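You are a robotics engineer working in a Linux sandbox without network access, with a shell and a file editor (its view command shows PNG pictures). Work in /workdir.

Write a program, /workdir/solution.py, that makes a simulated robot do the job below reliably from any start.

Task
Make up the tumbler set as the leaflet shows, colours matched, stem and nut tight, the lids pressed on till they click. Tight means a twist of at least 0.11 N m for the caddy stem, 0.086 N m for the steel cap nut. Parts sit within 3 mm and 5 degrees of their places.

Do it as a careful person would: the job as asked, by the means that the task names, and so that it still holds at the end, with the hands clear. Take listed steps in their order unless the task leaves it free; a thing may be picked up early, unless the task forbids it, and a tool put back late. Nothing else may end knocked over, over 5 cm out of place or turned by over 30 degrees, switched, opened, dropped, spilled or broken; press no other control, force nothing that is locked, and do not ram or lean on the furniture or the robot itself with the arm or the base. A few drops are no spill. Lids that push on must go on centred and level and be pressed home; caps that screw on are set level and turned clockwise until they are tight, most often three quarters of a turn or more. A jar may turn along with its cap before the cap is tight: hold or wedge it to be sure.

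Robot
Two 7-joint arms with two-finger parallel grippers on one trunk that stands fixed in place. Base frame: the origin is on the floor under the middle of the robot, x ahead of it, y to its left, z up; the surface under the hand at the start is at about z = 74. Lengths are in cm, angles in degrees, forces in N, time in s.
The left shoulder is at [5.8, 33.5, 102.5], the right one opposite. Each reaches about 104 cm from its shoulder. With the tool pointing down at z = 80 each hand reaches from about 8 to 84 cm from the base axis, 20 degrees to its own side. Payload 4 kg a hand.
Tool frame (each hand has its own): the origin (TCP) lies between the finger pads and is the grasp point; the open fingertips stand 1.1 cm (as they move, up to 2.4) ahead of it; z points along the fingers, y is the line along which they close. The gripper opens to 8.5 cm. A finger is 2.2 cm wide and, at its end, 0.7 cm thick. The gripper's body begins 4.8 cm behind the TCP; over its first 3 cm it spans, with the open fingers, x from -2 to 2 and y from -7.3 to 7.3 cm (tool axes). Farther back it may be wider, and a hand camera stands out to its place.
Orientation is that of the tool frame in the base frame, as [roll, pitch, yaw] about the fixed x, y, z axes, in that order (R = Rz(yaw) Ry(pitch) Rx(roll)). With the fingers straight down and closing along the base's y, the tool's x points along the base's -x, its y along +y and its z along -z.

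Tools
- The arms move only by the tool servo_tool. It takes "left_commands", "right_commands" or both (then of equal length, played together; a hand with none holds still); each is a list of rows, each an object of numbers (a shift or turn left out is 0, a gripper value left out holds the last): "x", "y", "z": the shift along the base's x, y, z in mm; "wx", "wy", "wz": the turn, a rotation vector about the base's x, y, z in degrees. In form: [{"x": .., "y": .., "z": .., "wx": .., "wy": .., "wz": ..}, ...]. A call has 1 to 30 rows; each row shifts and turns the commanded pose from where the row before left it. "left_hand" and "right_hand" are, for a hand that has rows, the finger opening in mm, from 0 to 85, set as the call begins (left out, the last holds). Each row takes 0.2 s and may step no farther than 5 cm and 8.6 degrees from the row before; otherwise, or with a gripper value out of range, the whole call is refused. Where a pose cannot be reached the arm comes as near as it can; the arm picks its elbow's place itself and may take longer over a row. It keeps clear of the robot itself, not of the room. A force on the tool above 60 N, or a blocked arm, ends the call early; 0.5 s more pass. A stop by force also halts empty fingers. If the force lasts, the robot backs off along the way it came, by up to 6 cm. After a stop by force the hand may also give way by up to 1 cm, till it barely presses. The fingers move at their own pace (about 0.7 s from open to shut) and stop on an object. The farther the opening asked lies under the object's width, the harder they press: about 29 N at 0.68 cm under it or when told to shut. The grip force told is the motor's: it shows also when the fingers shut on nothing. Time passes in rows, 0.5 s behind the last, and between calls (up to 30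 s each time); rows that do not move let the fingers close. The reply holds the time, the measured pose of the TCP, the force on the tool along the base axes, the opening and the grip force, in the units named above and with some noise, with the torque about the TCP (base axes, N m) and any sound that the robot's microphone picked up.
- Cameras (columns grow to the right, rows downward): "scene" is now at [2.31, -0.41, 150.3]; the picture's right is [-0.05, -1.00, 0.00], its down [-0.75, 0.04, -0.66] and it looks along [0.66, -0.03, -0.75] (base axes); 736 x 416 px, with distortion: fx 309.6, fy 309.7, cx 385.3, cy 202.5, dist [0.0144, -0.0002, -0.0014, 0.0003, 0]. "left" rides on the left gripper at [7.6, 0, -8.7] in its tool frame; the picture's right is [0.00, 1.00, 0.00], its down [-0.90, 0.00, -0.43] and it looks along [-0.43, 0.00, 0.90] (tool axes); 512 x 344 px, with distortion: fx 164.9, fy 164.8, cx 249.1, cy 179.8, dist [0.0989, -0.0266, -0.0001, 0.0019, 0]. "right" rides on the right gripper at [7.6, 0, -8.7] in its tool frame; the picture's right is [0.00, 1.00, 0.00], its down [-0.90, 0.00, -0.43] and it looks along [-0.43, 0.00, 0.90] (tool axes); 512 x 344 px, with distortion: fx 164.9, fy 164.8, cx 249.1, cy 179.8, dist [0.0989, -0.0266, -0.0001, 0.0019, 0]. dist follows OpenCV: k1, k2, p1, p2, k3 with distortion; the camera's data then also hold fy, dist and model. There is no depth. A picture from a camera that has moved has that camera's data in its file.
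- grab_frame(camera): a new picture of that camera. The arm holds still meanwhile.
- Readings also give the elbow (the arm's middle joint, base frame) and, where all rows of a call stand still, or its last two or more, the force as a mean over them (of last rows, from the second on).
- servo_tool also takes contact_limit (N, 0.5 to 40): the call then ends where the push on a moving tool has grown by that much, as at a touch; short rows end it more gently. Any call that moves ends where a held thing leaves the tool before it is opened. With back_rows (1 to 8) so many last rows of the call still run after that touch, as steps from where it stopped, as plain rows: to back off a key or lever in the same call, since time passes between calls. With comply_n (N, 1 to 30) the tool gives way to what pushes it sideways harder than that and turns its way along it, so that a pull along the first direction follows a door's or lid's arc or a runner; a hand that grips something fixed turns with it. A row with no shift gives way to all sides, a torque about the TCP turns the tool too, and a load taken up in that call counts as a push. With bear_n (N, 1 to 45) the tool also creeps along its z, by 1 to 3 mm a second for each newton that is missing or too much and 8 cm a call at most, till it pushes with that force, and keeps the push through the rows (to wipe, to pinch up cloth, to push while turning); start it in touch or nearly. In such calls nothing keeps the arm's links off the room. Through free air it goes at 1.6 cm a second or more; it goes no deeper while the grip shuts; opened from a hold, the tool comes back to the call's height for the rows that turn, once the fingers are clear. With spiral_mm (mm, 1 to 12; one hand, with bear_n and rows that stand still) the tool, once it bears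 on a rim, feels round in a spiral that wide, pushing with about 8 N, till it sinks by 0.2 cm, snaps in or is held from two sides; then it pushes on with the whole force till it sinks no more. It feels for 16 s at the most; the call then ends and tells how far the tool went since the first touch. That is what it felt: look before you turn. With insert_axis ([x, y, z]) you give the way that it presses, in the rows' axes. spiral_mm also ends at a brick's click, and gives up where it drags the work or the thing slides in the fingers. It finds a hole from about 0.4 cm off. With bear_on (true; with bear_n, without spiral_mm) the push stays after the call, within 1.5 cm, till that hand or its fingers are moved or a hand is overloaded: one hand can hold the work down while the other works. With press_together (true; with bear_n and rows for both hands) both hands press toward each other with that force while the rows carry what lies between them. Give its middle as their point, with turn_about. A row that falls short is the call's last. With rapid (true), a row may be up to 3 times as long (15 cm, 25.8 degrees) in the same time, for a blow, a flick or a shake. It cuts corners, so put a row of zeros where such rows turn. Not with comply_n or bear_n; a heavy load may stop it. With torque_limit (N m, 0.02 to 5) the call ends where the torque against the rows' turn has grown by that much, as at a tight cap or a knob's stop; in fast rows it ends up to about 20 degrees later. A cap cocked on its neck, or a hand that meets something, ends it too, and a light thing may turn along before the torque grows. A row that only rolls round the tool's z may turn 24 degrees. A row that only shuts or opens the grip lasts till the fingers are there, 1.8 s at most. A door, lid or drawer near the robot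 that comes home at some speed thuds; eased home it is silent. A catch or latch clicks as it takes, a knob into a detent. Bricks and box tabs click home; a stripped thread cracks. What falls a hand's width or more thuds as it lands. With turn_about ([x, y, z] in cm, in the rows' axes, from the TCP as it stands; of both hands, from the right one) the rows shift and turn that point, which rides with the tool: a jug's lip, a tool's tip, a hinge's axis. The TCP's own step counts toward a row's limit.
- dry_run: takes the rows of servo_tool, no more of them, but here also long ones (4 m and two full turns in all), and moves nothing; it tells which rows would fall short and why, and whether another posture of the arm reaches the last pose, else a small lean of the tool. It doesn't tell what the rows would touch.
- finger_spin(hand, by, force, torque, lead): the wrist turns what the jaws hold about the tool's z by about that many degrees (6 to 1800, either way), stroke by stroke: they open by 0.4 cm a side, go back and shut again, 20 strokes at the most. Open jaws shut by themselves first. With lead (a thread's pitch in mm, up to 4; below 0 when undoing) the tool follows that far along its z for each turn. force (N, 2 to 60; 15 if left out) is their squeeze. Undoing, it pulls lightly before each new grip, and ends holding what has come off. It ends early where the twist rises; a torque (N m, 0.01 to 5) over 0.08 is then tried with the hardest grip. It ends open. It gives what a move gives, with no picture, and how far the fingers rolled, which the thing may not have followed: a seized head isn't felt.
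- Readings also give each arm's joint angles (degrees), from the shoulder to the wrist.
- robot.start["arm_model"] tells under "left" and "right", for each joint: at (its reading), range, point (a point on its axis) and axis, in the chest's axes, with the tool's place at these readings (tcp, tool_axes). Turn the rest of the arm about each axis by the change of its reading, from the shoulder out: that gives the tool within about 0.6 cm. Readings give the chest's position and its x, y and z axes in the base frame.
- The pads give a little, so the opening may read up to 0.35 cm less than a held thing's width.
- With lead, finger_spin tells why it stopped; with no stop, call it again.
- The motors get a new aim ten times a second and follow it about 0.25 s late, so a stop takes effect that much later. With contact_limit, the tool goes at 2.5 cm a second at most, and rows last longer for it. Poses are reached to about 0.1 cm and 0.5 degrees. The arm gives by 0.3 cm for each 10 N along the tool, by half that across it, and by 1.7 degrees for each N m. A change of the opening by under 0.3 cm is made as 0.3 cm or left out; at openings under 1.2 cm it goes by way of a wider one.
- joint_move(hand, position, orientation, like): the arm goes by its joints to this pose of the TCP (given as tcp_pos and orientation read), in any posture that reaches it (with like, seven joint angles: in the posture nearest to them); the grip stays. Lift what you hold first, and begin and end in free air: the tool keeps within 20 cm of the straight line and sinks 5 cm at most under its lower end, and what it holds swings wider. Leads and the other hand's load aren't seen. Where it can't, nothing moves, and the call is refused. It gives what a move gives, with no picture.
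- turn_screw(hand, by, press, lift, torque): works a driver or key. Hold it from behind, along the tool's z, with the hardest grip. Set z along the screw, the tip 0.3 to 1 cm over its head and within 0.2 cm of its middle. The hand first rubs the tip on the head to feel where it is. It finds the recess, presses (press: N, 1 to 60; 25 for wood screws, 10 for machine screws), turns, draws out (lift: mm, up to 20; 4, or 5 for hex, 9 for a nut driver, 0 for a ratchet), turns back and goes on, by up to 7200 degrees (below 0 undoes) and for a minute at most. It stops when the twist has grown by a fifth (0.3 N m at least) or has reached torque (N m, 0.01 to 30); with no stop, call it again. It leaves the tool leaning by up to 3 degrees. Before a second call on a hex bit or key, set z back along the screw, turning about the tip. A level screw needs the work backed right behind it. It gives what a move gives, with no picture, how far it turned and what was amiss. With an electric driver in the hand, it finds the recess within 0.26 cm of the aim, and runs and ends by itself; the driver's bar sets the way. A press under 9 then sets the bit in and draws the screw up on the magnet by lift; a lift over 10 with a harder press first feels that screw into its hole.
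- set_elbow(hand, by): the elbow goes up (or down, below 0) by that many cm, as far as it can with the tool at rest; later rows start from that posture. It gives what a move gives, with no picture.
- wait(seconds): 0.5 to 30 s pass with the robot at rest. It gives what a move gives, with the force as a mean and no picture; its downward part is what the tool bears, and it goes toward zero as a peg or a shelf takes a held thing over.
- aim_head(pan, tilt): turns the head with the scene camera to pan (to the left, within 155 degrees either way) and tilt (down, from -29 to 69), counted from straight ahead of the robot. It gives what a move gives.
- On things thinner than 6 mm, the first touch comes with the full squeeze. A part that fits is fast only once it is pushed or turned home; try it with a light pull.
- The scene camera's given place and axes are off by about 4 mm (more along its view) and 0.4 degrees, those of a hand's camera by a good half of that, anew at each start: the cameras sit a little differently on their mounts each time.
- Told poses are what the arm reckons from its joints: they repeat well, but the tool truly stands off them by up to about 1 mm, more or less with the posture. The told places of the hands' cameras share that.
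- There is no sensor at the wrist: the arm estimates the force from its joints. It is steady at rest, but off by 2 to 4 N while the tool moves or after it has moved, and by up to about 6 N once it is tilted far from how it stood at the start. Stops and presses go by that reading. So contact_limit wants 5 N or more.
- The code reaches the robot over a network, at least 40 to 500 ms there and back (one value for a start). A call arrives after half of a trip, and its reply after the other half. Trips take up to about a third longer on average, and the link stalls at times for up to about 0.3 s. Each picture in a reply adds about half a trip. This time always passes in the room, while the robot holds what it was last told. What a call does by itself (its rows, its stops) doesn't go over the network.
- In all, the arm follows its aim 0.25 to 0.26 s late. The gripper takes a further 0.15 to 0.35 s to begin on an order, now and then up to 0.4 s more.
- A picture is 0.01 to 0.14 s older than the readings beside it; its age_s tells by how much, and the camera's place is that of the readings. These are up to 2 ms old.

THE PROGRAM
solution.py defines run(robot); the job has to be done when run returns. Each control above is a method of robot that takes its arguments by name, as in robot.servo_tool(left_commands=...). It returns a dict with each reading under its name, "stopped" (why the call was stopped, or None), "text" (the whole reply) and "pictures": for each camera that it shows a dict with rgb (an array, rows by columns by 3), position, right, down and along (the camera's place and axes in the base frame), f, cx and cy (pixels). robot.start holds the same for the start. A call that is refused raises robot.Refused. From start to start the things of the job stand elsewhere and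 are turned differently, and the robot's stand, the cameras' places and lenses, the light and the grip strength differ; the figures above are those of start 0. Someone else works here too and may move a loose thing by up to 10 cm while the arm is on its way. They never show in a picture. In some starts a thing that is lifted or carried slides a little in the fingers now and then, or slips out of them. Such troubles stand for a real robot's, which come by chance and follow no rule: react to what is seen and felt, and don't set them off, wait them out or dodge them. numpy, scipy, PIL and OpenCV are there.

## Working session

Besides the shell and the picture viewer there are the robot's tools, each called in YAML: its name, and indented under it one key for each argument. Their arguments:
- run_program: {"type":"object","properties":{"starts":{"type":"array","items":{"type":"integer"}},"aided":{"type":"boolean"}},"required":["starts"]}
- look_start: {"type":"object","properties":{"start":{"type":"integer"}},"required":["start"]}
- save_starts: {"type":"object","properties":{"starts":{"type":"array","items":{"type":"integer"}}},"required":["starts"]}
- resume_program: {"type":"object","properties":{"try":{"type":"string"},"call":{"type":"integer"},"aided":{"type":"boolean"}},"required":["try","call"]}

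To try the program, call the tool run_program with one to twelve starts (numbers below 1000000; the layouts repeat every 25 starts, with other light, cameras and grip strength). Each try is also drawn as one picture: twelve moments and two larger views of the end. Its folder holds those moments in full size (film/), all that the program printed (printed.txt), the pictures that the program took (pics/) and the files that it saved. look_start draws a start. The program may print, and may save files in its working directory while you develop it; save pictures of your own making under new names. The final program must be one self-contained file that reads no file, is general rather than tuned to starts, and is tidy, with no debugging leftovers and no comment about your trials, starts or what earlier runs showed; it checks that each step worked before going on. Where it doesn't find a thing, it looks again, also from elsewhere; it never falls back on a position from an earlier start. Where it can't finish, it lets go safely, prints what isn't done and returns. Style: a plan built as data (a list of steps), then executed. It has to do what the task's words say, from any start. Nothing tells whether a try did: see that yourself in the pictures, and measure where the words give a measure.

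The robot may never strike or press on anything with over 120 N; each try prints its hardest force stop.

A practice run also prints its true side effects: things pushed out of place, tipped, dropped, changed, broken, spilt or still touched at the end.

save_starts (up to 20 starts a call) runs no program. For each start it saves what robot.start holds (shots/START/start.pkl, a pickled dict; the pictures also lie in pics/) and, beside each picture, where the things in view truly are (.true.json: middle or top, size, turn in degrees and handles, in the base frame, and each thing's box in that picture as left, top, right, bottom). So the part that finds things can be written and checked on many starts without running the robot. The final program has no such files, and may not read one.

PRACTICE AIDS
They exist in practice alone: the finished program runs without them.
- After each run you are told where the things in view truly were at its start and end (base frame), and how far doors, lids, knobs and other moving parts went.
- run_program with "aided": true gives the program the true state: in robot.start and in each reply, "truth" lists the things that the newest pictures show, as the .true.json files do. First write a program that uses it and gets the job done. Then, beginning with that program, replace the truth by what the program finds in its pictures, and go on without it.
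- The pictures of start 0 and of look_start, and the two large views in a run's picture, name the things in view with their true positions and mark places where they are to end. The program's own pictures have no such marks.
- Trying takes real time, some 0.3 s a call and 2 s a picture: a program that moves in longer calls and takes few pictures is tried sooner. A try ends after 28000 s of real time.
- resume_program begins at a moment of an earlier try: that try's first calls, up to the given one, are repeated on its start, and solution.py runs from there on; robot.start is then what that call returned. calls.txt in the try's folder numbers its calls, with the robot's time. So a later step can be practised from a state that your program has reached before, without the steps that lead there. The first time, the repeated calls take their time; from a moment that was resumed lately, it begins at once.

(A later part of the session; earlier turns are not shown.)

```bash
cd /workdir; cat src/60_job.py | sed -n 1,520p
```

```text
# ----------------------------------------------------------------------------------------------
# How the parts are handled
# ----------------------------------------------------------------------------------------------

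@dataclass(frozen=True)
class Fitting:
    """How a kind of part is held and where it goes.

    The jaws take it by `diameter`, or by up to `give` less, between the heights `lowest` and `top`, with one of the `leans`.
    When fitted, its foot is `seat` above the caddy's top, having gone `depth` into or over the part of the kind
    `base`. Until it is screwed or pressed home, it stands `proud` of its seat.
    """
    diameter: float
    lowest: float
    top: float
    leans: tuple
    seat: float
    depth: float
    base: str = None
    proud: float = 0.0
    give: float = 0.0

    def hold_at(self, height, bite, lean):
        """The part's pose in the tool frame when the fingertips go `bite` past a height on its axis."""
        return Stance.aimed(UP * height, tip_reach(self.diameter) - bite, 0, lean).pose.inverse()

    def hold(self, lean):
        """The usual hold at a lean."""
        tips = self.lowest + 1.1 * abs(math.sin(math.radians(lean)))
        bite = min(1.5, (self.top - tips) / 2 / math.cos(math.radians(lean)))
        return self.hold_at(tips + bite * math.cos(math.radians(lean)), bite, lean)

    def odd_holds(self, part):
        """For each lean and height, the holds that get enough of the part between the pads, as (worth, hold)."""
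        ends = [z for radius, *ends in part.shape.sections if radius > part.shape.radius - 0.25 for z in ends]
        bottom, top, tip = min(ends), max(ends), tip_reach(self.diameter)
        core, skin = UP * np.arange(bottom + 0.05, top, 0.1)[:, None], replace(part, pose=Pose(np.zeros(3))).skin()
        levels = [(bottom + top) / 2 + steps(1, 0.33)] if top - bottom < 3 else np.arange(top - 1.8, 1.5, -2.7)[:, None]
        for lean, heights in product(steps(180 if part.pose.tilt > 110 else 130, 10), levels):
            holds = []
            for height, bite in grid(heights, BITES):
                hold = self.hold_at(height, bite, lean)
                along, _, ahead = hold.place(core).T
                pinched = (abs(along) < 1.0) & (ahead < tip - 0.15) & (ahead > tip - 3)
                if (pinched.sum() > 3 and hold.place(skin)[:, 2].min() > -4.3
                        and any(clears(part, hold, sign * part.pose.tilt) for sign in (1, -1))):
                    firm = min(0.1 * pinched.sum(), 1.6) + 0.6 * min(tip - ahead[pinched].mean(), 1.3)
                    holds.append((firm - 0.3 * abs(along[pinched].mean()) - abs(lean) / 60
                                  - abs(height - (bottom + top) / 2) / 15, hold))
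            yield sorted(holds, key=lambda entry: -entry[0])

    def serves(self, hold):
        """Whether a hold is fit for putting the part in: it leans about as usual and leaves the foot free."""
        lowest = hold.local(hand_corners(self.diameter)[:8])[:, 2].min()
        return min(self.leans) - 14 < lean_of(hold) < max(self.leans) + 8 and lowest > min(self.lowest, self.depth) - 0.3


FITTINGS = {
    "stem": Fitting(1.8, 11.7, 15.0, (0, 8, 15, 25), -0.1, 1.2, proud=0.5),
    "grip": Fitting(4.4, 0.3, 1.8, (0, 10, 20), 14.9, 2.9, "stem"),
    "nut": Fitting(1.94, 0.4, 1.3, (0,), 16.7, 1.1, "stem", proud=0.6),
    "boot": Fitting(5.0, 1.2, 2.6, (12, 18, 24), -1.0, 1.0, give=1.6),
    "tumbler": Fitting(4.2, 6.5, 9.5, (10, 18, 26, 0), -0.6, 2.2, "boot"),
    "lid": Fitting(4.4, 0.65, 1.7, (0, 8, 15, 22), 8.2, 0.7, "tumbler", proud=0.1),
    "straw": Fitting(1.2, 11.0, 14.2, (20, 10, 30, 0, -10, 40, 55), -0.1, 10.0, "lid", give=0.4),
}
BITES = (1.3, 0.9, 0.45, 0.2, -0.1, -0.35, -0.6)
THREADS = {"stem": (0.125, 1330), "nut": (0.1, 2030)}  # pitch, and the degrees for which the thread surely runs free
SCREW_PRESS = 8.0
STROKE, LONG_STEP, SHORT_STEP = 270.0, 90.0, 16.0
CUP_PRESSES, LID_PRESSES = (12, 20), (20, 30, 38, 45)
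PRESSING_WIDTH = 1.3
MISSES = ((0, 0), (0, 0), (-0.15, 0), (0.15, 0), (0, 0.15), (0, -0.15), (-0.33, 0), (0.33, 0))  # along and across the pads
SLACK, TIGHT_SLACK = 1.8, 1.0
LIFT = 4.0
DRAGS, DRAG_PRESS = (5.0, 3.0, 1.8), 6.0
HOVER = 1.5
CLEAR_HEIGHT = 90.0
ELBOW_ROOM = 14.0
PARKED = (42.0, 52.0, 104.0)
PARKED_JOINTS = (-75, 34, -79, 89, 33, 84, 130)
USUAL_ROLL = 130.0
WORKING_X = 58.0
CALIBRATION_VIEWS = ((12, 0, 5), (5, 0, 30), (7, 55, 10), (7, 110, 0))


def reaches(room, arm, stances, width, rise, target, roll=USUAL_ROLL):
    """Those of the stances to which a hand can come down by `rise`, as (merit, stance), the best first.

    A good one has room round the hand and within its reach, shows the target to the camera, and is near the `roll`.
    """
    found = []
    for stance in stances:
        if abs(stance.lean) > 85 or abs(stance.bank) > 31:
            continue
        ease = min(arm.chain.ease(stance), arm.chain.ease(stance.raised(rise + 1)))
        if ease > 0 and abs(arm.chain.roll(stance)) < 162:
            gaps = np.array([room.hand_gap(stance.raised(height), width) for height in np.linspace(0, rise, 4)])
            gap, above_floor = gaps.min(axis=0)
            if gap > 0.3 and above_floor > 0.12:
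                sight = room.in_sight(target + 2 * ring(8), stance.raised(rise).pose.place(arm.seat.pos))
                strain = abs(arm.chain.roll(stance) - roll) / 700 + abs(stance.bank) / 30
                found.append((min(gap, 1.6) + 0.15 * min(ease, 4) + sight - strain, stance))
    return sorted(found, key=lambda entry: -entry[0])


def pressing_stances(point, width, leans):
    """Stances all round that have the fingertips on a point; their lower edge, if the hand leans."""
    stances = [Stance.aimed(point, tip_reach(width), azimuth, lean) for lean in leans for azimuth in range(0, 360, 10)]
    return [stance.shifted(-1.1 * np.sign(stance.lean) * stance.pose.rot[:, 0]) for stance in stances]


def opening(part):
    """How wide the jaws come for a part: narrowly if it has been studied, since it may lie close to something."""
    return FITTINGS[part.kind].diameter + (TIGHT_SLACK if part.studied else SLACK)


def clears(part, hold, tilt):
    """Whether the hand stays off a level surface on which the held part rests at a tilt."""
    stance = Stance.holding(hold, part.shape.resting(np.zeros(3), 0, tilt), 0)
    return abs(stance.lean) < 75 and stance.pose.place(hand_corners(FITTINGS[part.kind].diameter))[:, 2].min() > 0.08


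def resting_sides(part):
    """The sides on which a part may be set down, the most useful first."""
    return ("side", "foot") if part.kind == "straw" else ("foot", "side", "head")


def landing_tilts(part, hold, side):
    """The tilts from which a held part drops onto its foot, side or head, chosen to spare the hand a steep lean.

    A slender part is set down squarely, and on its foot only if the camera sees its length.
    """
    lean, middle, slender = abs(lean_of(hold)), part.shape.height / 2, part.shape.slender
    tipping = max(math.degrees(math.atan2(radius, middle - bottom))
                  for radius, bottom, _ in part.shape.sections if bottom < middle)
    if side == "foot" and slender:
        tilts = [0.0] if lean_of(hold) > -25 else []
    elif side == "foot":
        tilts = sorted({np.clip(lean - 32, 0, share * tipping) for share in (0.45, 0.85)})
    elif side == "side":
        tilts = [part.shape.lying if slender else np.clip(lean - 50, 75, 105)] if lean > (35 if slender else 65) else []
    else:
        tilts = [180.0] if lean > 145 else []
    return [-math.copysign(tilt, lean_of(hold)) for tilt in tilts]


class Job:
    def __init__(self, robot):
        self.link = Link(robot)
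        self.arms = [Arm(self.link, side) for side in ("left", "right")]
        self.bench = Bench()

    # -- moving about

    def way(self, arm, choices, rise):
        """The corners of a free way to `rise` above the first of the stances that a hand can get to, or None."""
        room, goals = self.bench.room(arm.load), [stance.raised(rise) for stance in choices]
        goals = [goal for goal in goals
                 if arm.chain.ease(goal) > 0 and abs(arm.chain.roll(goal)) < 166 and room.gap(arm.hand, goal) > 0.05]
        return next(filter(None, (room.route(arm.hand, Stance.of(arm.aim), goal) for goal in goals[:4])), None)

    def go(self, arm, choices, rise=0.0):
        """Take a hand to `rise` above the first of the stances that it can get to; returns that stance."""
        for other in self.arms:
            if other is not arm or other.flipped and not other.load:
                self.park(other)
        corners = self.way(arm, choices, rise)
        LOG("route", arm.side, corners and [c.values.round().astype(int).tolist() for c in corners])
        if corners is None:
            raise Trouble(f"the {arm.side} hand finds no free way")
        arm.sweep(corners)
        arm.settle(corners[-1], within=0.3)
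        return arm.near_turn(corners[-1].raised(-rise))

    def park(self, arm):
        """Take a hand aside, out of the other's way and the scene camera's view, and into its usual posture."""
        def follow_route(goal):
            corners = self.bench.room(arm.load).route(arm.hand, Stance.of(arm.aim), goal)
            if corners:
                arm.sweep(corners)

        parked = Stance(np.array(PARKED) * [1, arm.chain.outward, 1], 180 + 45 * arm.chain.outward, 0)
        if arm.flipped and arm.pose.pos[2] < 99:
            follow_route(replace(arm.stance, pos=np.r_[arm.pose.pos[:2] - [3, 0], PARKED[2]], lean=0, bank=0))
        elif not arm.flipped and np.linalg.norm(arm.pose.pos - parked.pos) > 3:
            follow_route(parked)
        if arm.flipped or np.linalg.norm(arm.pose.pos - parked.pos) > 3:
            if arm.pose.pos[2] < 99:
                raise Trouble(f"the {arm.side} hand finds no way aside")
            arm.swing_to(parked, PARKED_JOINTS)

    def set_jaws(self, arm, widths, stance):
        """Set an empty hand to the first of some openings for which there is room, both here and at a stance."""
        room = self.bench.room()
        for width in widths:
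            if all(min(room.hand_gap(at, width)) > 0.25 for at in (arm.stance, stance)):
                return arm.jaws(width)

    def nearest_arm(self, place):
        return min(self.arms, key=lambda arm: flat(arm.pose.pos - place))

    def arm_for(self, place):
        """The arm that holds something, else the one on whose side a place is."""
        return min(self.arms, key=lambda arm: (not arm.load, flat(arm.chain.shoulder - place)))

    # -- looking over the table

    def scene_view(self):
        for arm in self.arms:
            self.park(arm)
        return View(self.link.picture("scene"))

    def survey(self):
        """Take in the whole table from the head."""
        bench = self.bench = Bench()
        view = self.scene_view()
        caddy = find_caddy(view)
        if caddy is None:
            raise Trouble("the caddy is not to be seen")
        bench.caddy.pose = caddy.pose
        bench.caddy.colours = ring_colours(view, bench.caddy)
        for arm in self.arms:
            tray = find_tray(view, bench.caddy, arm.chain.outward)
            if tray:
                bench.trays[arm.side] = tray
        bench.search(view)
        bench.fill_stands()

    def calibrate(self, arm):
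        """Find how the hand's camera sits on its mount, from several views of the caddy's rings."""
        caddy, views = self.bench.caddy, []
        inward = unit((arm.chain.shoulder - caddy.pose.pos) * [1, 1, 0])
        for height, swing, lean in CALIBRATION_VIEWS:
            self.go(arm, [Stance(caddy.pose.pos + back * inward + UP * height, 180 + arm.chain.outward * swing, lean)
                          for back in (2, 5, 8, 11)])
            views.append(arm.look())
        fit = measure_mount(views, caddy)
        LOG("calibrate", arm.side, fit.pose.pos - caddy.pose.pos, round(fit.support, 2))
        if fit.support < 0.8:
            raise Trouble("the caddy's rings are not where they were seen")
        arm.mount, arm.balance = views[0].told.inverse() @ views[0].pose, views[0].balance
        return Pose(np.r_[fit.pose.pos[:2], CADDY_TOP], turn(UP * fit.pose.yaw))

    def look_down(self, arm, y):
        """A view of the table from high above a place along it."""
        self.go(arm, [Stance(np.array([x, y + aside * arm.chain.outward, 100.0]), 180 + 15 * arm.chain.outward, 12)
                      for aside, x in grid([0, 8, 16], [63, 58, 53])])
        return arm.look()

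    def look_over(self, arm):
        """Look down on an arm's side of the table and place what stands there."""
        bench = self.bench
        tray = bench.trays.get(arm.side)
        middle = tray.pos[1] if tray else bench.caddy.pose.pos[1] + 28 * arm.chain.outward
        view = self.look_down(arm, middle)
        tray = find_tray(view, bench.caddy, arm.chain.outward)
        if tray:
            bench.trays[arm.side] = tray
        for part in bench.loose():
            if part.kind not in ("straw", "pin") and not part.studied and abs(part.pose.pos[1] - middle) < 30:
                bench.sighted(view, part, 1.8)
        bench.note_moves(view)
        bench.search(view)
        return view

    def get_bearings(self):
        """Find the kit, calibrate the hand cameras on it, and draw the caddy near."""
        left, right = self.arms
        self.survey()
        bench, pose = self.bench, self.calibrate(right)
        shift = pose.pos - bench.caddy.pose.pos
        for part in bench.loose():
            part.pose = part.pose.shifted(shift)
        bench.trays = {side: tray.shifted(shift) for side, tray in bench.trays.items()}
        bench.caddy.pose = pose
        view = self.look_over(right)
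        bench.fill_stands()
        bench.part("nut").pose = bench.glinting(view)
        self.draw_caddy_near(right)
        self.calibrate(left)
        self.look_over(left)
        LOG("missing", [part.name for part in bench.parts if part.pose is None])

    def check_caddy(self, arm):
        view = arm.look()
        if not self.bench.caddy_sighted(view):
            raise Trouble("the caddy is not where it was")
        return view

    def draw_caddy_near(self, arm):
        """Pinch the wood between the near wells and slide the caddy to where the hands reach over it upright."""
        caddy = self.bench.caddy

        def pinch():
            return Stance.aimed(caddy.pose.place([-4.4, 0, -0.7]), tip_reach(4.1), 180 + caddy.pose.yaw, lean)

        if caddy.pose.pos[0] < WORKING_X + 1.5:
            return
        lean = 20 if caddy.parts else 0
        arm.jaws(5.3)
        self.go(arm, [pinch()], LIFT)
        self.check_caddy(arm)
        stance, shift = pinch(), np.array([WORKING_X - caddy.pose.pos[0], 0, 0])
        arm.settle(stance.raised(1.5), 0.15)
        arm.glide(stance, 0.5, contact_limit=8)
        arm.jaws(3.3)
        arm.glide(stance.shifted(shift), 0.8)
        arm.jaws(5.3)
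        caddy.move_to(caddy.pose.shifted(shift))
        arm.settle(stance.shifted(shift).raised(5), 0.3)
        self.check_caddy(arm)

    # -- finding what has gone from its place

    def lookouts(self, part):
        """Views of the table: from above where a part was last seen or the caddy, over each side, and from the head."""
        place = self.bench.caddy.pose.pos if part.last_seen is None else part.last_seen
        yield self.look_down(self.arm_for(place), place[1])
        for arm in self.arms:
            yield self.look_over(arm)
        yield self.scene_view()

    def viewpoints(self, arm, place, azimuth, height):
        """Easy stances, about so high above a place, from which a hand sees it from about an azimuth; the best first.

        The lower the hand, the more it leans, so as to see things from the side.
        """
        stances = [Stance.aimed(place, (height + more) / math.cos(math.radians(lean)), azimuth + swing, lean)
                   for more, swing, lean in grid([0, 5, 10], steps(30, 15), steps(30, 15))]
        stances = [stance for stance in stances if arm.chain.ease(stance) > 1.5 and abs(arm.chain.roll(stance)) < 145]
        found = reaches(self.bench.room(), arm, stances, OPEN, 0, place)
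        found.sort(key=lambda entry: entry[1].pos[2] / 15 + abs(entry[1].lean - (15 if height > 7 else 30)) / 80 - entry[0])
        return [stance for _, stance in found]

    def look_round(self, place, height):
        """The arm that best gets round a place, and its views from up to three sides."""
        def sides_for(arm):
            sides = (self.viewpoints(arm, place, 180 + side * arm.chain.outward, height) for side in (0, 120, -120))
            return list(filter(None, sides))

        arm, sides = max(((arm, sides_for(arm)) for arm in self.arms),
                         key=lambda entry: len(entry[1]) - flat(entry[0].chain.shoulder - place) / 200)
        views = []
        for choices in sides:
            if self.way(arm, choices, 0):
                self.go(arm, choices)
                if arm.width < OPEN - 0.3:
                    arm.jaws(OPEN)
                views.append(arm.look())
        return arm, views

    def tell_ends(self, arm, part, views):
        """Make sure which end of a cup is open, if need be by looking along it, and put its pose right."""
        others = self.bench.things(part)
        for along in sorted((part.pose.axis, -part.pose.axis), key=lambda along: along[0]):
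            if abs(top_is_open(views, part, others)) < 0.05:
                choices = self.viewpoints(arm, part.middle + along * part.shape.height / 2, bearing_of(along), 6)
                if choices:
                    self.go(arm, choices)
                    views.append(arm.look())
        LOG("   ends", round(top_is_open(views, part, others), 2), len(views), low=True)
        if top_is_open(views, part, others) < 0:
            part.pose = measure_anyhow(views, part, [part.flipped], others).pose

    def study(self, part, place):
        """Look at a place from several sides and measure the part there, however it lies; returns whether it is there."""
        guess, height, views = Pose(place), part.shape.height + 3, []
        for _ in range(2):
            arm, more = self.look_round(place, max(height, 6 if part.kind == "nut" else 8))
            views += more
            if not views:
                return False
            fit = self.bench.measure_fallen(views, part, place, guess)
            found = replace(part, pose=fit.pose)
            LOG("study", part.name, place, found.middle, fit.pose.axis, round(fit.support, 2), fit.points, len(views), low=True)
            if not fit.good or flat(found.middle - place) < 3.5 and part.kind != "straw":
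                break
            guess, place = fit.pose, np.r_[found.middle[:2], place[2]]
            height = found.skin()[:, 2].max() + 4 - place[2]
        if not (fit.good and fit.support > 0.55 and self.bench.room().admits(found, views)):
            return False
        part.pose, part.studied = fit.pose, True
        if part.kind in CUPS:
            self.tell_ends(arm, part, views)
        elif part.kind == "grip" and fit.pose.tilt > 90:
            part.pose = part.flipped
        return True

    def find(self, part, seat=None):
        """Look for a part that has no pose: on its seat if it was last seen over that, then wherever its colour shows.

        The nut may have stayed anywhere on the grip. It shows badly on its thread, but is felt there when it is gripped.
        """
        bench, tried = self.bench, []
        if seat is not None and part.last_seen is not None and part.last_seen[2] > seat[2]:
            apart = flat(part.last_seen - seat)
            if apart < (4 if part.kind == "nut" else 2) and self.study(part, seat):
                return
            if apart < 2 and part.kind == "nut":
                part.pose = Pose(seat + UP * FITTINGS[part.kind].proud)
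                return
        for view in self.lookouts(part):
            bench.note_moves(view)
            for place in bench.likely_places(view, part):
                if part.pose is None and all(flat(place - other) > 3 for other in tried):
                    tried.append(place)
                    self.study(part, place)
            if part.pose:
                return

    def find_caddy_again(self):
        bench = self.bench
        view = self.look_down(self.arm_for(bench.caddy.pose.pos), bench.caddy.pose.pos[1])
        if not bench.caddy_sighted(view):
            before, found = bench.caddy.pose, find_caddy(view)
            bench.caddy.move_to(found.pose if found else before)
            if not bench.caddy_sighted(view):
                bench.caddy.move_to(before)
                raise Trouble("the caddy is not to be found")

    # -- picking up and putting down

    def reachable(self, arm, part, stances, width, place, rise, roll):
        """Those of the stances at which a hand can take or leave a part on a place, as (merit, stance), the best first."""
        stacked = [other for other in self.bench.parts if other.pose and flat(other.pose.pos - place) < 1.0]
        return reaches(self.bench.room(part, *stacked), arm, stances, width, rise,
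                       place + UP * min(FITTINGS[part.kind].top, rise), roll)

    def takings(self, arm, part, hold, pose, roll=USUAL_ROLL):
        """The reachable stances, all round its axis, that get a hold on a part at a pose; those that failed count less."""
        level = turn(UP * bearing_of(pose.axis)) @ turn([0, pose.tilt, 0])
        stances = [Stance.of(Pose(pose.pos, level @ turn(UP * spin)) @ hold.inverse()) for spin in range(0, 360, 10)]
        width = opening(replace(part, studied=part.studied and pose is part.pose))
        found = [(merit - sum(stance.apart(other) < 2.5 for other in part.fumbled), stance)
                 for merit, stance in self.reachable(arm, part, stances, width, pose.pos, LIFT, roll)]
        return sorted(found, key=lambda entry: -entry[0])

    def leavings(self, arm, part, hold, place, rise, tilt=0.0, roll=USUAL_ROLL):
        """The reachable stances in which a held part touches down on a place."""
        stances = [Stance.holding(hold, part.shape.resting(place, azimuth, tilt), azimuth) for azimuth in range(0, 360, 10)]
        return self.reachable(arm, part, stances, FITTINGS[part.kind].diameter + SLACK, place, rise, roll)

    def landings(self, arm, part, hold, side):
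        """The ways in which a hand can set a part down on one of its sides, as (free spot, tilt, stances).

        A part that is laid down does not point away from the robot, so that it can be stood up from there.
        """
        def lies_well(stance):
            lying = part.shape.resting(spot + UP, bearing_of((stance.pose @ hold).axis), 90)
            return lying.axis[0] < 0.35 and room.part_gap(replace(part, pose=lying)) > 0.95

        room, tilts = self.bench.room(part), landing_tilts(part, hold, side)
        spots = self.free_spots(part, min(part.shape.height / 2, 4.5) if side == "side" else 0) if tilts else []
        for tilt, spot in product(tilts, spots[:20] + spots[20::6]):
            stances = [stance for _, stance in self.leavings(arm, part, hold, spot + 0.3 * UP, HOVER, tilt)
                       if side != "side" or lies_well(stance)]
            if side == "side" and part.shape.slender:
                yield from ((spot, tilt, [stance]) for stance in stances[::3])
            elif len(stances) > 1:
                yield spot, tilt, stances

    def free_spots(self, part, reach):
        """Level places with room for a part, or for a thing of some reach, those handiest for both arms first."""
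        bench, room, reach = self.bench, self.bench.room(part), max(reach, part.shape.radius, 2.0)
        spots = grid(np.arange(52.0, 76, 2), bench.caddy.pose.pos[1] + np.arange(-44.0, 45, 2), [0])
        spots[:, 2] = room.floor(spots)
        level = np.all([room.floor(spots + (reach + 1.5) * spoke) == spots[:, 2] for spoke in ring(12)], axis=0)
        tall = room.points[room.points[:, 2] > TRAY_RIM + 0.1]
        return sorted((spot for spot in spots[level & (spots[:, 2] <= TRAY_FLOOR)]
                       if flat(tall - spot).min() > reach + 2.5 and flat(room.points - spot).min() > reach + 1.5),
                      key=lambda spot: max(flat(spot - arm.chain.shoulder) for arm in self.arms))

    def can_carry(self, arm, part, hold, take, leave):
        hand = Hand(arm.chain, FITTINGS[part.kind].diameter, part, hold)
        return self.bench.room(part).route(hand, take.raised(LIFT), leave) is not None

    def choose_grasp(self, part, pose, goal, rise):
        """The arm, the hold and its stances that take a part from a pose straight to `rise` above a place; or None.

        It is a usual hold, unless the part is slender and has fallen over.
        """
        fitting, fallen, choices = FITTINGS[part.kind], part.shape.slender and pose.tilt > 20, []
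        holds = [(-0.12 * rank, fitting.hold(lean)) for rank, lean in enumerate(fitting.leans)]
        if fallen:
            holds += [(worth - 3, hold) for group in fitting.odd_holds(replace(part, pose=pose))
                      for worth, hold in group[:2] if fitting.serves(hold)]
        for arm, (worth, hold) in product(self.arms, holds):
            leaving = self.takings(arm, part, hold, pose) and self.leavings(arm, part, hold, goal, rise)
            taking = leaving and self.takings(arm, part, hold, pose, arm.chain.roll(leaving[0][1]))
            if len(taking) > (0 if fallen else 1) and len(leaving) > 1:
                choices.append((worth + taking[:2][-1][0] + leaving[1][0], arm, hold, taking, leaving[0][1]))
        for _, arm, hold, taking, leave in sorted(choices, key=lambda choice: -choice[0])[:4]:
            if self.can_carry(arm, part, hold, taking[0][1], leave.raised(rise)):
                return arm, hold, [stance for _, stance in taking]
        return None

    def best_taking(self, arm, part, holds):
        """The first of a few of these holds that a hand can get on a part, as (merit, arm, hold, stances); or None."""
        for worth, hold in holds[::len(holds) // 6 + 1]:
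            taking = self.takings(arm, part, hold, part.pose)
            if taking:
                return worth + taking[0][0] - abs(taking[0][1].lean) / 90, arm, hold, [stance for _, stance in taking]
        return None

    def choose_detour(self, part):
        """The arm, any hold and its stances that take a part to a free spot, if possible to stand there; or None."""
        fitting = FITTINGS[part.kind]
        usual, odd = [[(-lean / 80, fitting.hold(lean))] for lean in (0, 10, 20, 30)], list(fitting.odd_holds(part))
        for groups, side in [(groups, side) for side in resting_sides(part) for groups in (usual, odd)]:
            groups = [[(worth, hold) for worth, hold in holds
                       if any(clears(part, hold, tilt) for tilt in landing_tilts(part, hold, side))] for holds in groups]
            choices = filter(None, (self.best_taking(arm, part, holds) for holds in groups for arm in self.arms))
            for _, arm, hold, stances in sorted(choices, key=lambda choice: -choice[0])[:12]:
                ends = (leavings[0].raised(HOVER) for *_, leavings in islice(self.landings(arm, part, hold, side), 2))
                if any(self.can_carry(arm, part, hold, stances[0], end) for end in ends):
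                    return arm, hold, stances
        return None
```

```bash
cd /workdir; sed -n 520,983p src/60_job.py; cat src/70_plan.py
```

```text
        return None

    def sight_before_taking(self, arm, part):
        """Measure a part from just above it; returns whether it is still at its place. If it is in doubt, it is lost."""
        bench, view, before = self.bench, arm.look(), part.pose
        bench.note_moves(view, part)
        if part.studied:
            freedom = Freedom((0.2, 0.2, 0.05, 1, 1, 1), pivot=UP * part.shape.height / 2)
            fit = measure([view], part, before, freedom, bench.things(part))
            part.pose, seen = fit.pose if fit.good else before, fit.support > 0.3 or fit.points < 20
        elif part.kind == "straw":
            fit = measure([view], part, before, Freedom((1, 1, 0.001, 2, 2, 0.001)), bench.things(part), 0.5)
            part.pose, seen = fit.pose, fit.good
        else:
            support = bench.sighted(view, part) or bench.sighted(view, part, 11.0, 0.75)
            seen = support > (0 if part.kind == "nut" or flat(part.pose.pos - before.pos) > 1.0 else 0.5)
        LOG("sight", part.name, part.pose.pos - before.pos, round(part.pose.tilt, 1), round(locals().get("support") or locals().get("fit", Fit(0, 0, 0)).support, 2), low=flat(part.pose.pos - before.pos) > 0.6 or not seen)
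        if not seen:
            part.lose()
        return seen and flat(part.pose.pos - before.pos) < 1.0

    def grip(self, arm, part, stance):
        """Come down to a stance and shut the jaws on a part; if that fails, the part has to be looked at again."""
        fitting = FITTINGS[part.kind]
        try:
            arm.jaws(opening(part))
            arm.glide(stance.raised(0.5), 0.6, contact_limit=10)
            if arm.pose.pos[2] > stance.pos[2] + 0.9:
                raise Trouble(f"the fingers met something on their way to the {part.name}")
            arm.settle(stance)
            arm.jaws(0)
            LOG("grip", part.name, arm.side, stance.values, arm.width, arm.read("grasp_force"), low=part.studied)
            if not fitting.diameter - fitting.give - 0.45 < arm.width < fitting.diameter + 0.3:
                part.misread += (part.pose,)
                raise Trouble(f"the jaws missed the {part.name}")
        except Trouble:
            part.fumbled += (stance,)
            part.lose()
            raise

    def grip_crosswise(self, arm, part, hold, stance):
        """Grip a part anew at right angles, which centres it between the pads both ways; returns the new stance."""
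        part.pose = stance.pose @ hold
        arm.jaws(opening(part))
        arm.rise(LIFT)
        stances = [other for _, other in self.takings(arm, part, hold, part.pose, arm.read("joint angles")[6])]
        stances.sort(key=lambda other: abs(other.pose.rot[:, 1] @ stance.pose.rot[:, 1]) // 0.25)
        stance = self.go(arm, stances, LIFT)
        self.grip(arm, part, stance)
        return stance

    def pick(self, part, arm, hold, stances):
        """Take a part from one of the stances and lift it, unless it turns out to have been moved."""
        fitting, before = FITTINGS[part.kind], part.pose
        self.set_jaws(arm, (OPEN, opening(part)), stances[0].raised(LIFT))
        stance = self.go(arm, stances, LIFT)
        if not self.sight_before_taking(arm, part):
            return
        stance = arm.near_turn(Stance.of(part.pose @ before.inverse() @ stance.pose))
        if part.kind == "straw" and part.pose.tilt > 60:
            room = self.bench.room(part)
            deeper = next(stance.raised(-more) for more in (0.25, 0.12, 0.0)
                          if not more or min(room.hand_gap(stance.raised(-more), opening(part))) > 0.15)
            stance, hold = deeper, deeper.pose.inverse() @ stance.pose @ hold
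        spread = (0.2, 0.03, 0.2, 0.3, 2.0) if part.studied else (0.3, 0.03, 0.001, 0.001, 0.001)
        self.grip(arm, part, stance)
        if part.kind == "nut" and abs(lean_of(hold)) < 1:
            jaws, stance = stance.pose.rot[:, 1], self.grip_crosswise(arm, part, hold, stance)
            spread = (0.03 + 0.3 * abs(jaws @ stance.pose.rot[:, 1]), 0.03, 0.001, 0.001, 0.001)
        part.squash = min(1.0, (arm.width + 0.1) / fitting.diameter) if part.kind == "boot" else 1.0
        arm.load, arm.hold, arm.held_width, part.turned = part, arm.pose.inverse() @ stance.pose @ hold, arm.width, 0.0
        arm.hold.pos[1] = 0.0
        fit = self.measure_load(arm, arm.look(), spread, slid=part.studied)
        if part.studied and fit.support < 0.28 and fit.points >= 40:
            self.let_go(arm, None, opening(part))
            raise Trouble(f"the {part.name} is not between the pads as it should be")
        arm.play(stance.line_to(stance.raised(1.0), 0.3) + stance.raised(1.0).line_to(stance.raised(LIFT), 0.6))

    def drags(self, part):
        """The ways to draw a lying part along its length with the shut fingertips, as (arm, stances, shift).

        Those that lead away from the caddy come first, and of them the long ones.
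        """
        room, along = self.bench.room(part), unit(part.pose.axis * [1, 1, 0])
        along *= math.copysign(1, along @ (part.middle - self.bench.caddy.pose.pos))
        for shift in along * grid([1, -1], DRAGS).prod(axis=1)[:, None]:
            moved = replace(part, pose=part.pose.shifted(shift))
            if moved.middle[0] > TABLE_FRONT + 2 and room.part_gap(moved) > -0.5:
                for arm, height in product(self.arms, np.linspace(0.7, part.shape.height - 0.7, 11)):
                    top = part.pose.place(UP * height) + UP * part.shape.radius
                    stances = [stance for stance in pressing_stances(top, 0, (0, 15, 35, 55))
                               if all(room.hand_gap(stance.shifted(share * shift), 0)[0] > 0.3 for share in (0, 1, 0.5))
                               and arm.chain.ease(stance.shifted(shift)) > 0]
                    yield arm, [stance for _, stance in reaches(room, arm, stances, 0, 2.0, top)], shift

    def drag_out(self, part):
        """Drag a slender part out of a narrow place, after which it has to be found again; returns whether it can."""
        for arm, stances, shift in self.drags(part):
            if stances:
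                arm.jaws(0)
            if self.way(arm, stances, 2.0):
                arm.glide(self.go(arm, stances, 2.0).raised(-0.6), 0.15, contact_limit=5)
                LOG("drag", part.name, arm.side, arm.stance.values, shift, low=True)
                arm.glide(arm.stance.shifted(shift), 0.3, bear_n=DRAG_PRESS, insert_axis=[0, 0, -1])
                part.pose = part.pose.shifted(shift)
                part.lose()
                arm.rise(2.0)
                return True
        return False

    def take(self, part, goal, rise, shifted):
        """Pick a part up, if possible so that it can go straight to the goal.

        If it is hemmed in, come down a little beside it, so that the jaws draw it clear; failing that, drag it out, or
        pick up a neighbour that is not among those `shifted` already.
        """
        pose, choice = part.pose, self.choose_grasp(part, part.pose, goal, rise)
        for aside in (0, 0.4, -0.4) if part.studied and 60 < pose.tilt < 120 else (0,):
            part.pose = pose.shifted(aside * unit(np.cross(UP, pose.axis)))
            choice, part.pose = choice or self.choose_detour(part), pose
        if choice:
            return self.pick(part, *choice)
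        if part.shape.slender and 60 < pose.tilt < 120 and self.drag_out(part):
            return None
        for other in sorted(self.bench.loose(part, *shifted), key=lambda other: flat(other.middle - part.middle)):
            if other.kind in FITTINGS and not other.shape.slender and flat(other.middle - part.middle) < ELBOW_ROOM - 2:
                choice = self.choose_detour(other)
                if choice:
                    return self.pick(other, *choice)
        part.lose()
        raise Trouble(f"neither hand can take the {part.name}")

    def can_deliver(self, arm, goal, rise):
        """Whether a hand holds its part in a way that is fit for putting it in, and can get to the goal with it."""
        return (FITTINGS[arm.load.kind].serves(arm.hold)
                and self.way(arm, [stance for _, stance in self.leavings(arm, arm.load, arm.hold, goal, rise)], rise))

    def fetch(self, part, goal, rise):
        """Get a part into a hand that can take it to the goal and return that arm; None if it turns out to be there."""
        shifted = []
        for _ in range(20):
            arm = next((arm for arm in self.arms if arm.load), None)
            if arm and arm.load is not part:
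                shifted.append(arm.load)
                self.put_down(arm, lambda pose: part.pose is None or flat(pose.pos - part.middle) > ELBOW_ROOM)
            elif arm and self.can_deliver(arm, goal, rise):
                return arm
            elif arm:
                self.put_down(arm, lambda pose: self.choose_grasp(part, pose, goal, rise))
            elif part.pose is None:
                self.find(part, goal)
                if part.pose is None:
                    raise Trouble(f"the {part.name} is not to be found")
            elif self.bench.lost():
                other = self.bench.lost()[0]
                self.find(other)
                other.last_seen = None
            elif np.linalg.norm(part.pose.pos - goal - UP * FITTINGS[part.kind].proud) < 0.4 and part.pose.tilt < 4:
                return None
            else:
                self.take(part, goal, rise, shifted)
        raise Trouble(f"the {part.name} does not get into a hand")

    def measure_load(self, arm, view, spread=(0.1, 0.03, 0.1, 0.3, 1.0), slid=False):
        """Measure how the held part sits between the pads: along them, across them, in height and in tilt.

        If it may have `slid`, it is also looked for farther from where it sat; but not a straw, which is seen too much
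        along its length for that.
        """
        part, tool = arm.load, view.hand[0]
        freedom, others = between_pads(part, tool, spread), self.bench.things(part, self.bench.caddy)
        fit = measure([view], part, part.pose, freedom, others)
        LOG("load", part.name, round(fit.support, 2), fit.points, (fit.pose.pos - part.pose.pos) @ freedom.axes, round(fit.pose.tilt, 2), low=np.linalg.norm(fit.pose.pos - part.pose.pos) > 0.25 or not fit.good)
        if slid and part.kind != "straw":
            slides = grid(steps(0.9, 0.15), [0], np.arange(-1.5, 0.7, 0.15), [0], steps(16, 1), [0])
            start = best_match([view], part, part.pose, slides, freedom, others)[0]
            far = measure([view], part, start, replace(freedom, spread=(0.3, 0.03, 0.3, 0.3, 3, 0.001)), others)
            LOG("  far", round(far.support, 2), far.points, (far.pose.pos - part.pose.pos) @ freedom.axes, round(far.pose.tilt, 2), low=far.support > fit.support + 0.15)
            fit = far if far.support > max(fit.support + 0.2, 0.55) and far.points >= 50 else fit
        if fit.good:
            part.pose, arm.hold = fit.pose, tool.inverse() @ fit.pose
        return fit

    def let_go(self, arm, foot, width=None):
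        """Open the jaws and leave the part standing on a place; without one, it has to be found again."""
        part, arm.load = arm.load, None
        part.lose()
        if foot is not None:
            part.pose = Pose(foot)
        arm.jaws(width or opening(part))

    def put_down(self, arm, suits=lambda pose: True):
        """Set the held part down on a free spot, if possible upright and in a pose that suits."""
        def suitable(spot, tilt, stances):
            return suits(part.shape.resting(spot, stances[0].azimuth, tilt) if part.shape.slender else Pose(spot))

        part = arm.load
        landings = (landing for side in resting_sides(part) for fussy in (True, False)
                    for landing in islice(self.landings(arm, part, arm.hold, side), 40) if not fussy or suitable(*landing))
        spot, tilt, stances = next((landing for landing in landings if self.way(arm, landing[2], HOVER)), [None] * 3)
        if spot is None:
            raise Trouble(f"there is no place to set the {part.name} down")
        azimuth = self.go(arm, stances, HOVER).azimuth
        self.measure_load(arm, arm.look(), slid=True)
        stance = Stance.holding(arm.hold, part.shape.resting(spot, azimuth, tilt), azimuth)
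        LOG("put down", part.name, spot, round(tilt), stance.values, low=True)
        arm.settle(stance.raised(HOVER), 0.15)
        arm.glide(stance.raised(-0.8), 0.1, contact_limit=5)
        part.pose = arm.pose @ arm.hold
        self.let_go(arm, np.r_[part.pose.pos[:2], spot[2]] if abs(tilt) < 30 and part.kind != "nut" else None)
        arm.rise(LIFT)

    # -- fitting

    def fitted(self, kind, well):
        """The part of a kind that is fitted at a well, or in the middle if that is None."""
        caddy = self.bench.caddy
        middle = caddy.pose.pos if well is None else caddy.pose.place(WELLS[well])
        return next((part for part in caddy.parts if part.kind == kind and flat(part.pose.pos - middle) < 2), None)

    def seat(self, kind, well):
        """Where the foot of a part is to end."""
        fitting, caddy = FITTINGS[kind], self.bench.caddy
        if fitting.base in SNUG:
            base = self.fitted(fitting.base, well)
            middle = base.pose.place(UP * (fitting.seat + fitting.depth - FITTINGS[base.kind].seat))
        else:
            middle = caddy.pose.pos if well is None else caddy.pose.place(WELLS[well])
        return np.r_[middle[:2], CADDY_TOP + fitting.seat]

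    def part_for(self, kind, well):
        """The loose part that belongs at a well; of the straws, one that is in hand or astray, else the leftmost."""
        bench = self.bench
        if kind != "straw":
            return bench.part(kind, None if well is None else bench.caddy.colours[well])
        straws = [straw for straw in bench.of_kind(kind) if straw not in bench.caddy.parts]
        return max(straws, key=lambda straw: (any(arm.load is straw for arm in self.arms),
                                              straw.studied or straw in bench.lost(),
                                              straw.pose.pos[1] if straw.pose else -math.inf))

    def measure_fitted(self, view, part, spread):
        """Measure a fitted part near its pose; returns whether it shows there."""
        freedom = Freedom((spread, spread, spread, 0.5, 0.5, 0.001))
        fit = measure([view], part, part.pose, freedom, self.bench.things(part), search=spread)
        LOG("fitted", part.name, fit.pose.pos - part.pose.pos, round(fit.pose.tilt, 1), round(fit.support, 2), fit.points, low=fit.support < 0.55 or np.linalg.norm(fit.pose.pos - part.pose.pos) > 0.25)
        if fit.good:
            part.pose = fit.pose
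        return fit.good

    def find_foot(self, arm, lid, azimuth):
        """Hold a straw just over a lid, beside the hole, to see how it has swung between the pads."""
        straw, foot = arm.load, Pose(lid.pose.place(UP * (lid.shape.height + 0.5)) + turn(UP * azimuth) @ [0.6, 1.1, 0])
        for _ in range(4):
            arm.settle(Stance.holding(arm.hold, foot, azimuth), 0.15)
            view = arm.look()
            pose = measure_foot(view, straw, lid)
            arm.hold = view.hand[0].inverse() @ pose
            LOG("foot", (pose.pos - straw.pose.pos) @ turn(UP * azimuth), round(lean_of(arm.hold)), low=True)
            if flat(pose.pos - straw.pose.pos) < 0.35:
                break

    def line_up(self, arm, well, azimuth, miss):
        """Measure the held part and its seat, and hold it just over that seat, off by `miss`."""
        part, fitting, view = arm.load, FITTINGS[arm.load.kind], arm.look()
        base = fitting.base and self.fitted(fitting.base, well)
        self.measure_load(arm, view, slid=True)
        if fitting.base in CUPS and self.bench.knocked_out(view, base):
            raise Trouble(f"the {base.name} has left its seat")
        if not self.bench.caddy_sighted(view):
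            raise Trouble("the caddy is not where it was")
        if fitting.base in SNUG:
            self.measure_fitted(view, base, 0.08)
        if part.kind == "straw" and part.studied:
            self.find_foot(arm, base, azimuth)
        seated = Stance.holding(arm.hold, Pose(self.seat(part.kind, well) + turn(UP * azimuth)[:, :2] @ miss), azimuth)
        arm.settle(seated.raised(fitting.depth + 0.4))
        return seated

    def lower(self, arm, seated):
        """Lower the held part onto its seat; returns whether it went in, and if not, lifts it again.

        The grip has so little play on the rod that it may have to feel for it. A cup that has begun to go in and
        binds is pushed on, since it would take a boot along if it were lifted. A part that meets nothing has missed,
        except for a straw, which would have met the lid.
        """
        def short():
            return arm.pose.pos[2] - seated.pos[2] - fitting.proud

        part, fitting = arm.load, FITTINGS[arm.load.kind]
        entered = seated.raised(max(fitting.depth - 1.0, fitting.proud - 0.5))
        if not arm.glide(entered, 0.15, contact_limit=6)["stopped"] and fitting.depth > 1.5:
            arm.glide(seated.raised(-0.4), 0.4, contact_limit=6)
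        if part.kind == "grip" and short() > 0.8:
            arm.stay(2, bear_n=8, spiral_mm=8, insert_axis=[0, 0, -1])
        for force in CUP_PRESSES if part.kind in CUPS else ():
            if 0.25 < short() < fitting.depth - 0.22:
                LOG("push on", part.name, round(short(), 2), force, low=True)
                arm.stay(8, bear_n=force, insert_axis=[0, 0, -1])
        LOG("lower", part.name, round(short(), 2), low=not -0.2 < short() < 0.2)
        if (short() > -0.3 or part.kind == "straw") and short() < min((fitting.depth - fitting.proud) / 2, 0.8):
            return True
        arm.rise(fitting.depth - fitting.proud - short() + HOVER)
        return False

    def insert(self, arm, well, rise):
        """Take the held part to its seat, leave it there, and see that it is in."""
        part = arm.load
        leaving = self.leavings(arm, part, arm.hold, self.seat(part.kind, well), rise, roll=arm.read("joint angles")[6])
        azimuth = self.go(arm, [stance for _, stance in leaving], rise).azimuth
        if not any(self.lower(arm, self.line_up(arm, well, azimuth, miss)) for miss in MISSES):
            self.put_down(arm)
            raise Trouble(f"the {part.name} does not go in")
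        self.let_go(arm, self.seat(part.kind, well) + UP * FITTINGS[part.kind].proud)
        arm.rise(3.0)
        if part.kind != "nut" and not self.measure_fitted(arm.look(), part, 0.15):
            part.lose()
            raise Trouble(f"the {part.name} is not in its seat")

    def fit(self, kind, well=None):
        """Bring a part to its seat; if the part that it goes into has been knocked out, that one first."""
        part, rise, base = self.part_for(kind, well), FITTINGS[kind].depth + HOVER, FITTINGS[kind].base
        if base and not self.fitted(base, well):
            self.fit(base, well)
        arm = self.fetch(part, self.seat(kind, well), rise)
        if arm:
            self.insert(arm, well, rise)
        self.bench.caddy.parts.append(part)

    def press_lid(self, well):
        """Press on the middle of a lid with the fingertips until it clicks."""
        lid = self.fitted("lid", well)
        arm = self.nearest_arm(lid.pose.pos)
        top = lid.pose.place(UP * lid.shape.height)
        stances = pressing_stances(top, PRESSING_WIDTH, (0, 8, 16))
        room = self.bench.room(lid, self.fitted("tumbler", well))
        found = reaches(room, arm, stances, PRESSING_WIDTH, 2.0, top, arm.read("joint angles")[6])
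        arm.jaws(PRESSING_WIDTH)
        stance = self.go(arm, [entry[1] for entry in sorted(found, key=lambda entry: 0.04 * entry[1].lean - entry[0])], 2.0)
        self.check_caddy(arm)
        stance = stance.shifted(lid.pose.place(UP * lid.shape.height) - top)
        arm.settle(stance.raised(0.6), 0.15)
        arm.glide(stance.raised(-0.5), 0.15, contact_limit=5)
        short = arm.pose.pos[2] - stance.pos[2]
        for force in LID_PRESSES if abs(short) < 0.4 else ():
            if lid.clicked:
                break
            lid.clicked = "snap" in arm.stay(4, bear_n=force, insert_axis=[0, 0, -1])["text"]
            LOG("press", lid.name, round(short, 2), force, arm.read("force"), lid.clicked, low=lid.clicked)
        arm.rise(3.0)
        if not lid.clicked:
            raise Trouble(f"the {lid.name} does not click")

    # -- screwing

    def regrip(self, arm, part):
        """Wind the open hand back, and take the part on the caddy's middle again, upright and pressing on it."""
        def stance(rise):
            foot = self.bench.caddy.pose.pos + UP * (fitting.seat + rise)
            return Stance.holding(fitting.hold(0), Pose(foot), arm.stance.azimuth)

        fitting = FITTINGS[part.kind]
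        arm.glide(stance(1.1 + fitting.proud))
        arm.spin(150 + arm.chain.outward * arm.read("joint angles")[6])
        self.check_caddy(arm)
        arm.settle(stance(0.1))
        arm.spin(-8)
        arm.jaws(0)
        if arm.width < fitting.diameter - 0.5:
            self.bench.caddy.parts.remove(part)
            part.pose, part.last_seen = None, self.bench.caddy.pose.pos
        if abs(arm.width - fitting.diameter) > 0.3:
            arm.jaws(fitting.diameter + SLACK)
            raise Trouble(f"the {part.name} is not on its thread")
        arm.stay(3, bear_n=SCREW_PRESS)

    def stroke(self, arm, part):
        """Turn the held part clockwise, in short steps once the thread's free run is over, until something else gives.

        Returns how far the hand turned and what gave: "caddy" if that turned along, "grip" if the jaws slipped
        (at which the hand sinks faster than the thread), else None.
        """
        caddy, fitting, (pitch, free_run) = self.bench.caddy, FITTINGS[part.kind], THREADS[part.kind]
        yaw, turned, heights = caddy.pose.yaw, 0.0, [arm.pose.pos[2]]
        while turned < STROKE - SHORT_STEP:
            step = np.clip(free_run - part.turned, SHORT_STEP, min(LONG_STEP, STROKE - turned))
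            azimuth = arm.stance.azimuth
            arm.spin(-step, bear_n=SCREW_PRESS, torque_limit=0.5)
            step_made = max((azimuth - arm.stance.azimuth + 10) % 360 - 10, 5)
            turned, part.turned = turned + step_made, part.turned + step_made
            heights = (heights[-5:] if step == SHORT_STEP else heights[-1:]) + [arm.pose.pos[2] + pitch * turned / 360]
            proud = max(fitting.proud - pitch * part.turned / 360, 0)
            part.pose = Pose(caddy.pose.pos + UP * (fitting.seat + proud))
            self.check_caddy(arm)
            LOG("   turned", round(part.turned), round(heights[0] - heights[-1], 2), round(wrap(yaw - caddy.pose.yaw), 1), arm.read("wrist_torque")[2], arm.width, arm.read("grasp_force"))
            if wrap(yaw - caddy.pose.yaw) > 4:
                return turned, "caddy"
            if heights[0] - heights[-1] > (0.1 if step == SHORT_STEP else 0.2):
                return turned, "grip"
        return turned, None

    def screw_down(self, kind):
        """Turn a part on its thread until it is tight.

        The wrist's torque reading is too rough to tell. But it takes about twice the asked twist to make the
        pressed-down caddy turn along, or to make the hardest grip slip; a slip counts once it comes again at once.
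        """
        if not self.fitted(kind, None):
            self.fit(kind)
        part, fitting, slipped = self.fitted(kind, None), FITTINGS[kind], False
        if part.pose.pos[0] > WORKING_X + 4:
            self.draw_caddy_near(self.nearest_arm(part.pose.pos))
        stances = [Stance.holding(fitting.hold(0), Pose(part.pose.pos), azimuth) for azimuth in range(0, 360, 30)]
        arm = max(self.arms, key=lambda arm: min(arm.chain.ease(stances[0].raised(3)), 2)
                  - flat(arm.pose.pos - part.pose.pos) / 100)
        arm.jaws(fitting.diameter + SLACK)
        if flat(arm.pose.pos - part.pose.pos) > 2:
            self.go(arm, sorted(stances, key=lambda stance: abs(arm.chain.roll(stance))), LIFT)
        for _ in range(16):
            self.regrip(arm, part)
            turned, gave = self.stroke(arm, part)
            arm.jaws(fitting.diameter + SLACK)
            arm.rise(1.0)
            LOG("stroke", kind, round(part.turned), gave, low=gave)
            if gave == "caddy" or gave and slipped and turned < 7 * SHORT_STEP:
                break
            slipped = gave == "grip"
        else:
            raise Trouble(f"the {kind} does not get tight")
        arm.rise(3.0)
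        if part.turned < THREADS[kind][1]:
            raise Trouble(f"the {kind} binds before it is down on its seat")
        part.pose = Pose(self.seat(kind, None))

    # -- getting clear

    def back_off(self):
        """Let go of anything that is not a load, and lift the hands clear; high if it is not known where a thing is."""
        for arm in self.arms:
            arm.aim = arm.pose
            if not arm.load and arm.read("grasp_force") > 5 and arm.width > 0.2:
                arm.jaws(min(arm.width + SLACK, OPEN))
            if self.bench.room(arm.load).gap(arm.hand, arm.stance) < 1.5 and arm.chain.ease(arm.stance.raised(3)) > 0:
                arm.rise(3.0)
            roll = arm.read("joint angles")[6]
            unwound = replace(arm.stance, azimuth=arm.stance.azimuth + arm.chain.outward * math.copysign(30, roll))
            if abs(roll) > 168 and self.bench.room(arm.load).gap(arm.hand, unwound) > 1.0:
                arm.glide(unwound)
            rise = CLEAR_HEIGHT - arm.pose.pos[2]
            if (self.bench.lost() or self.bench.caddy.missed) and rise > 1:
                self.go(arm, [Stance.of(arm.aim).raised(share * rise) for share in (1, 0.7, 0.4, 0)])

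    def recover(self):
        """Get ready to try a step again."""
        self.back_off()
        if self.bench.caddy.missed:
            self.find_caddy_again()

    def withdraw(self):
        """Set down whatever a hand still holds, and take both hands aside."""
        for arm in self.arms:
            if arm.load:
                self.put_down(arm)
        for arm in self.arms:
            self.park(arm)


# ----------------------------------------------------------------------------------------------
# The plan
# ----------------------------------------------------------------------------------------------

@dataclass(frozen=True)
class Step:
    aim: str
    action: object
    arguments: tuple = ()


WELL_NAMES = ("far left", "far right", "near right", "near left")
TRIES = 6


def make_plan():
    plan = [Step("find the kit and draw the caddy near", Job.get_bearings),
            Step("set the stem on its stud", Job.fit, ("stem",)),
            Step("screw the stem tight", Job.screw_down, ("stem",)),
            Step("slide the grip on", Job.fit, ("grip",)),
            Step("set the cap nut on", Job.fit, ("nut",)),
            Step("screw the cap nut tight", Job.screw_down, ("nut",))]
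    for kind in ("boot", "tumbler", "lid", "straw"):
        for well, name in enumerate(WELL_NAMES):
            plan.append(Step(f"put the {name} {kind} in", Job.fit, (kind, well)))
            if kind == "lid":
                plan.append(Step(f"press the {name} lid till it clicks", Job.press_lid, (well,)))
    return plan + [Step("take the hands away", Job.withdraw)]


def carry_out(job, step):
    """Try a step until it works; returns whether it did."""
    for attempt in range(TRIES):
        try:
            if attempt:
                job.recover()
            step.action(job, *step.arguments)
            return True
        except Trouble as trouble:
            print(f"{step.aim}: {trouble}")
    return False


def run(robot):
    job, plan = Job(robot), make_plan()
    for index, step in enumerate(plan):
        if not carry_out(job, step):
            job.bench.caddy.missed = False
            carry_out(job, plan[-1])
            print("Not done:", "; ".join(left.aim for left in plan[index:]))
            return
    print("The tumbler set is made up.")
```

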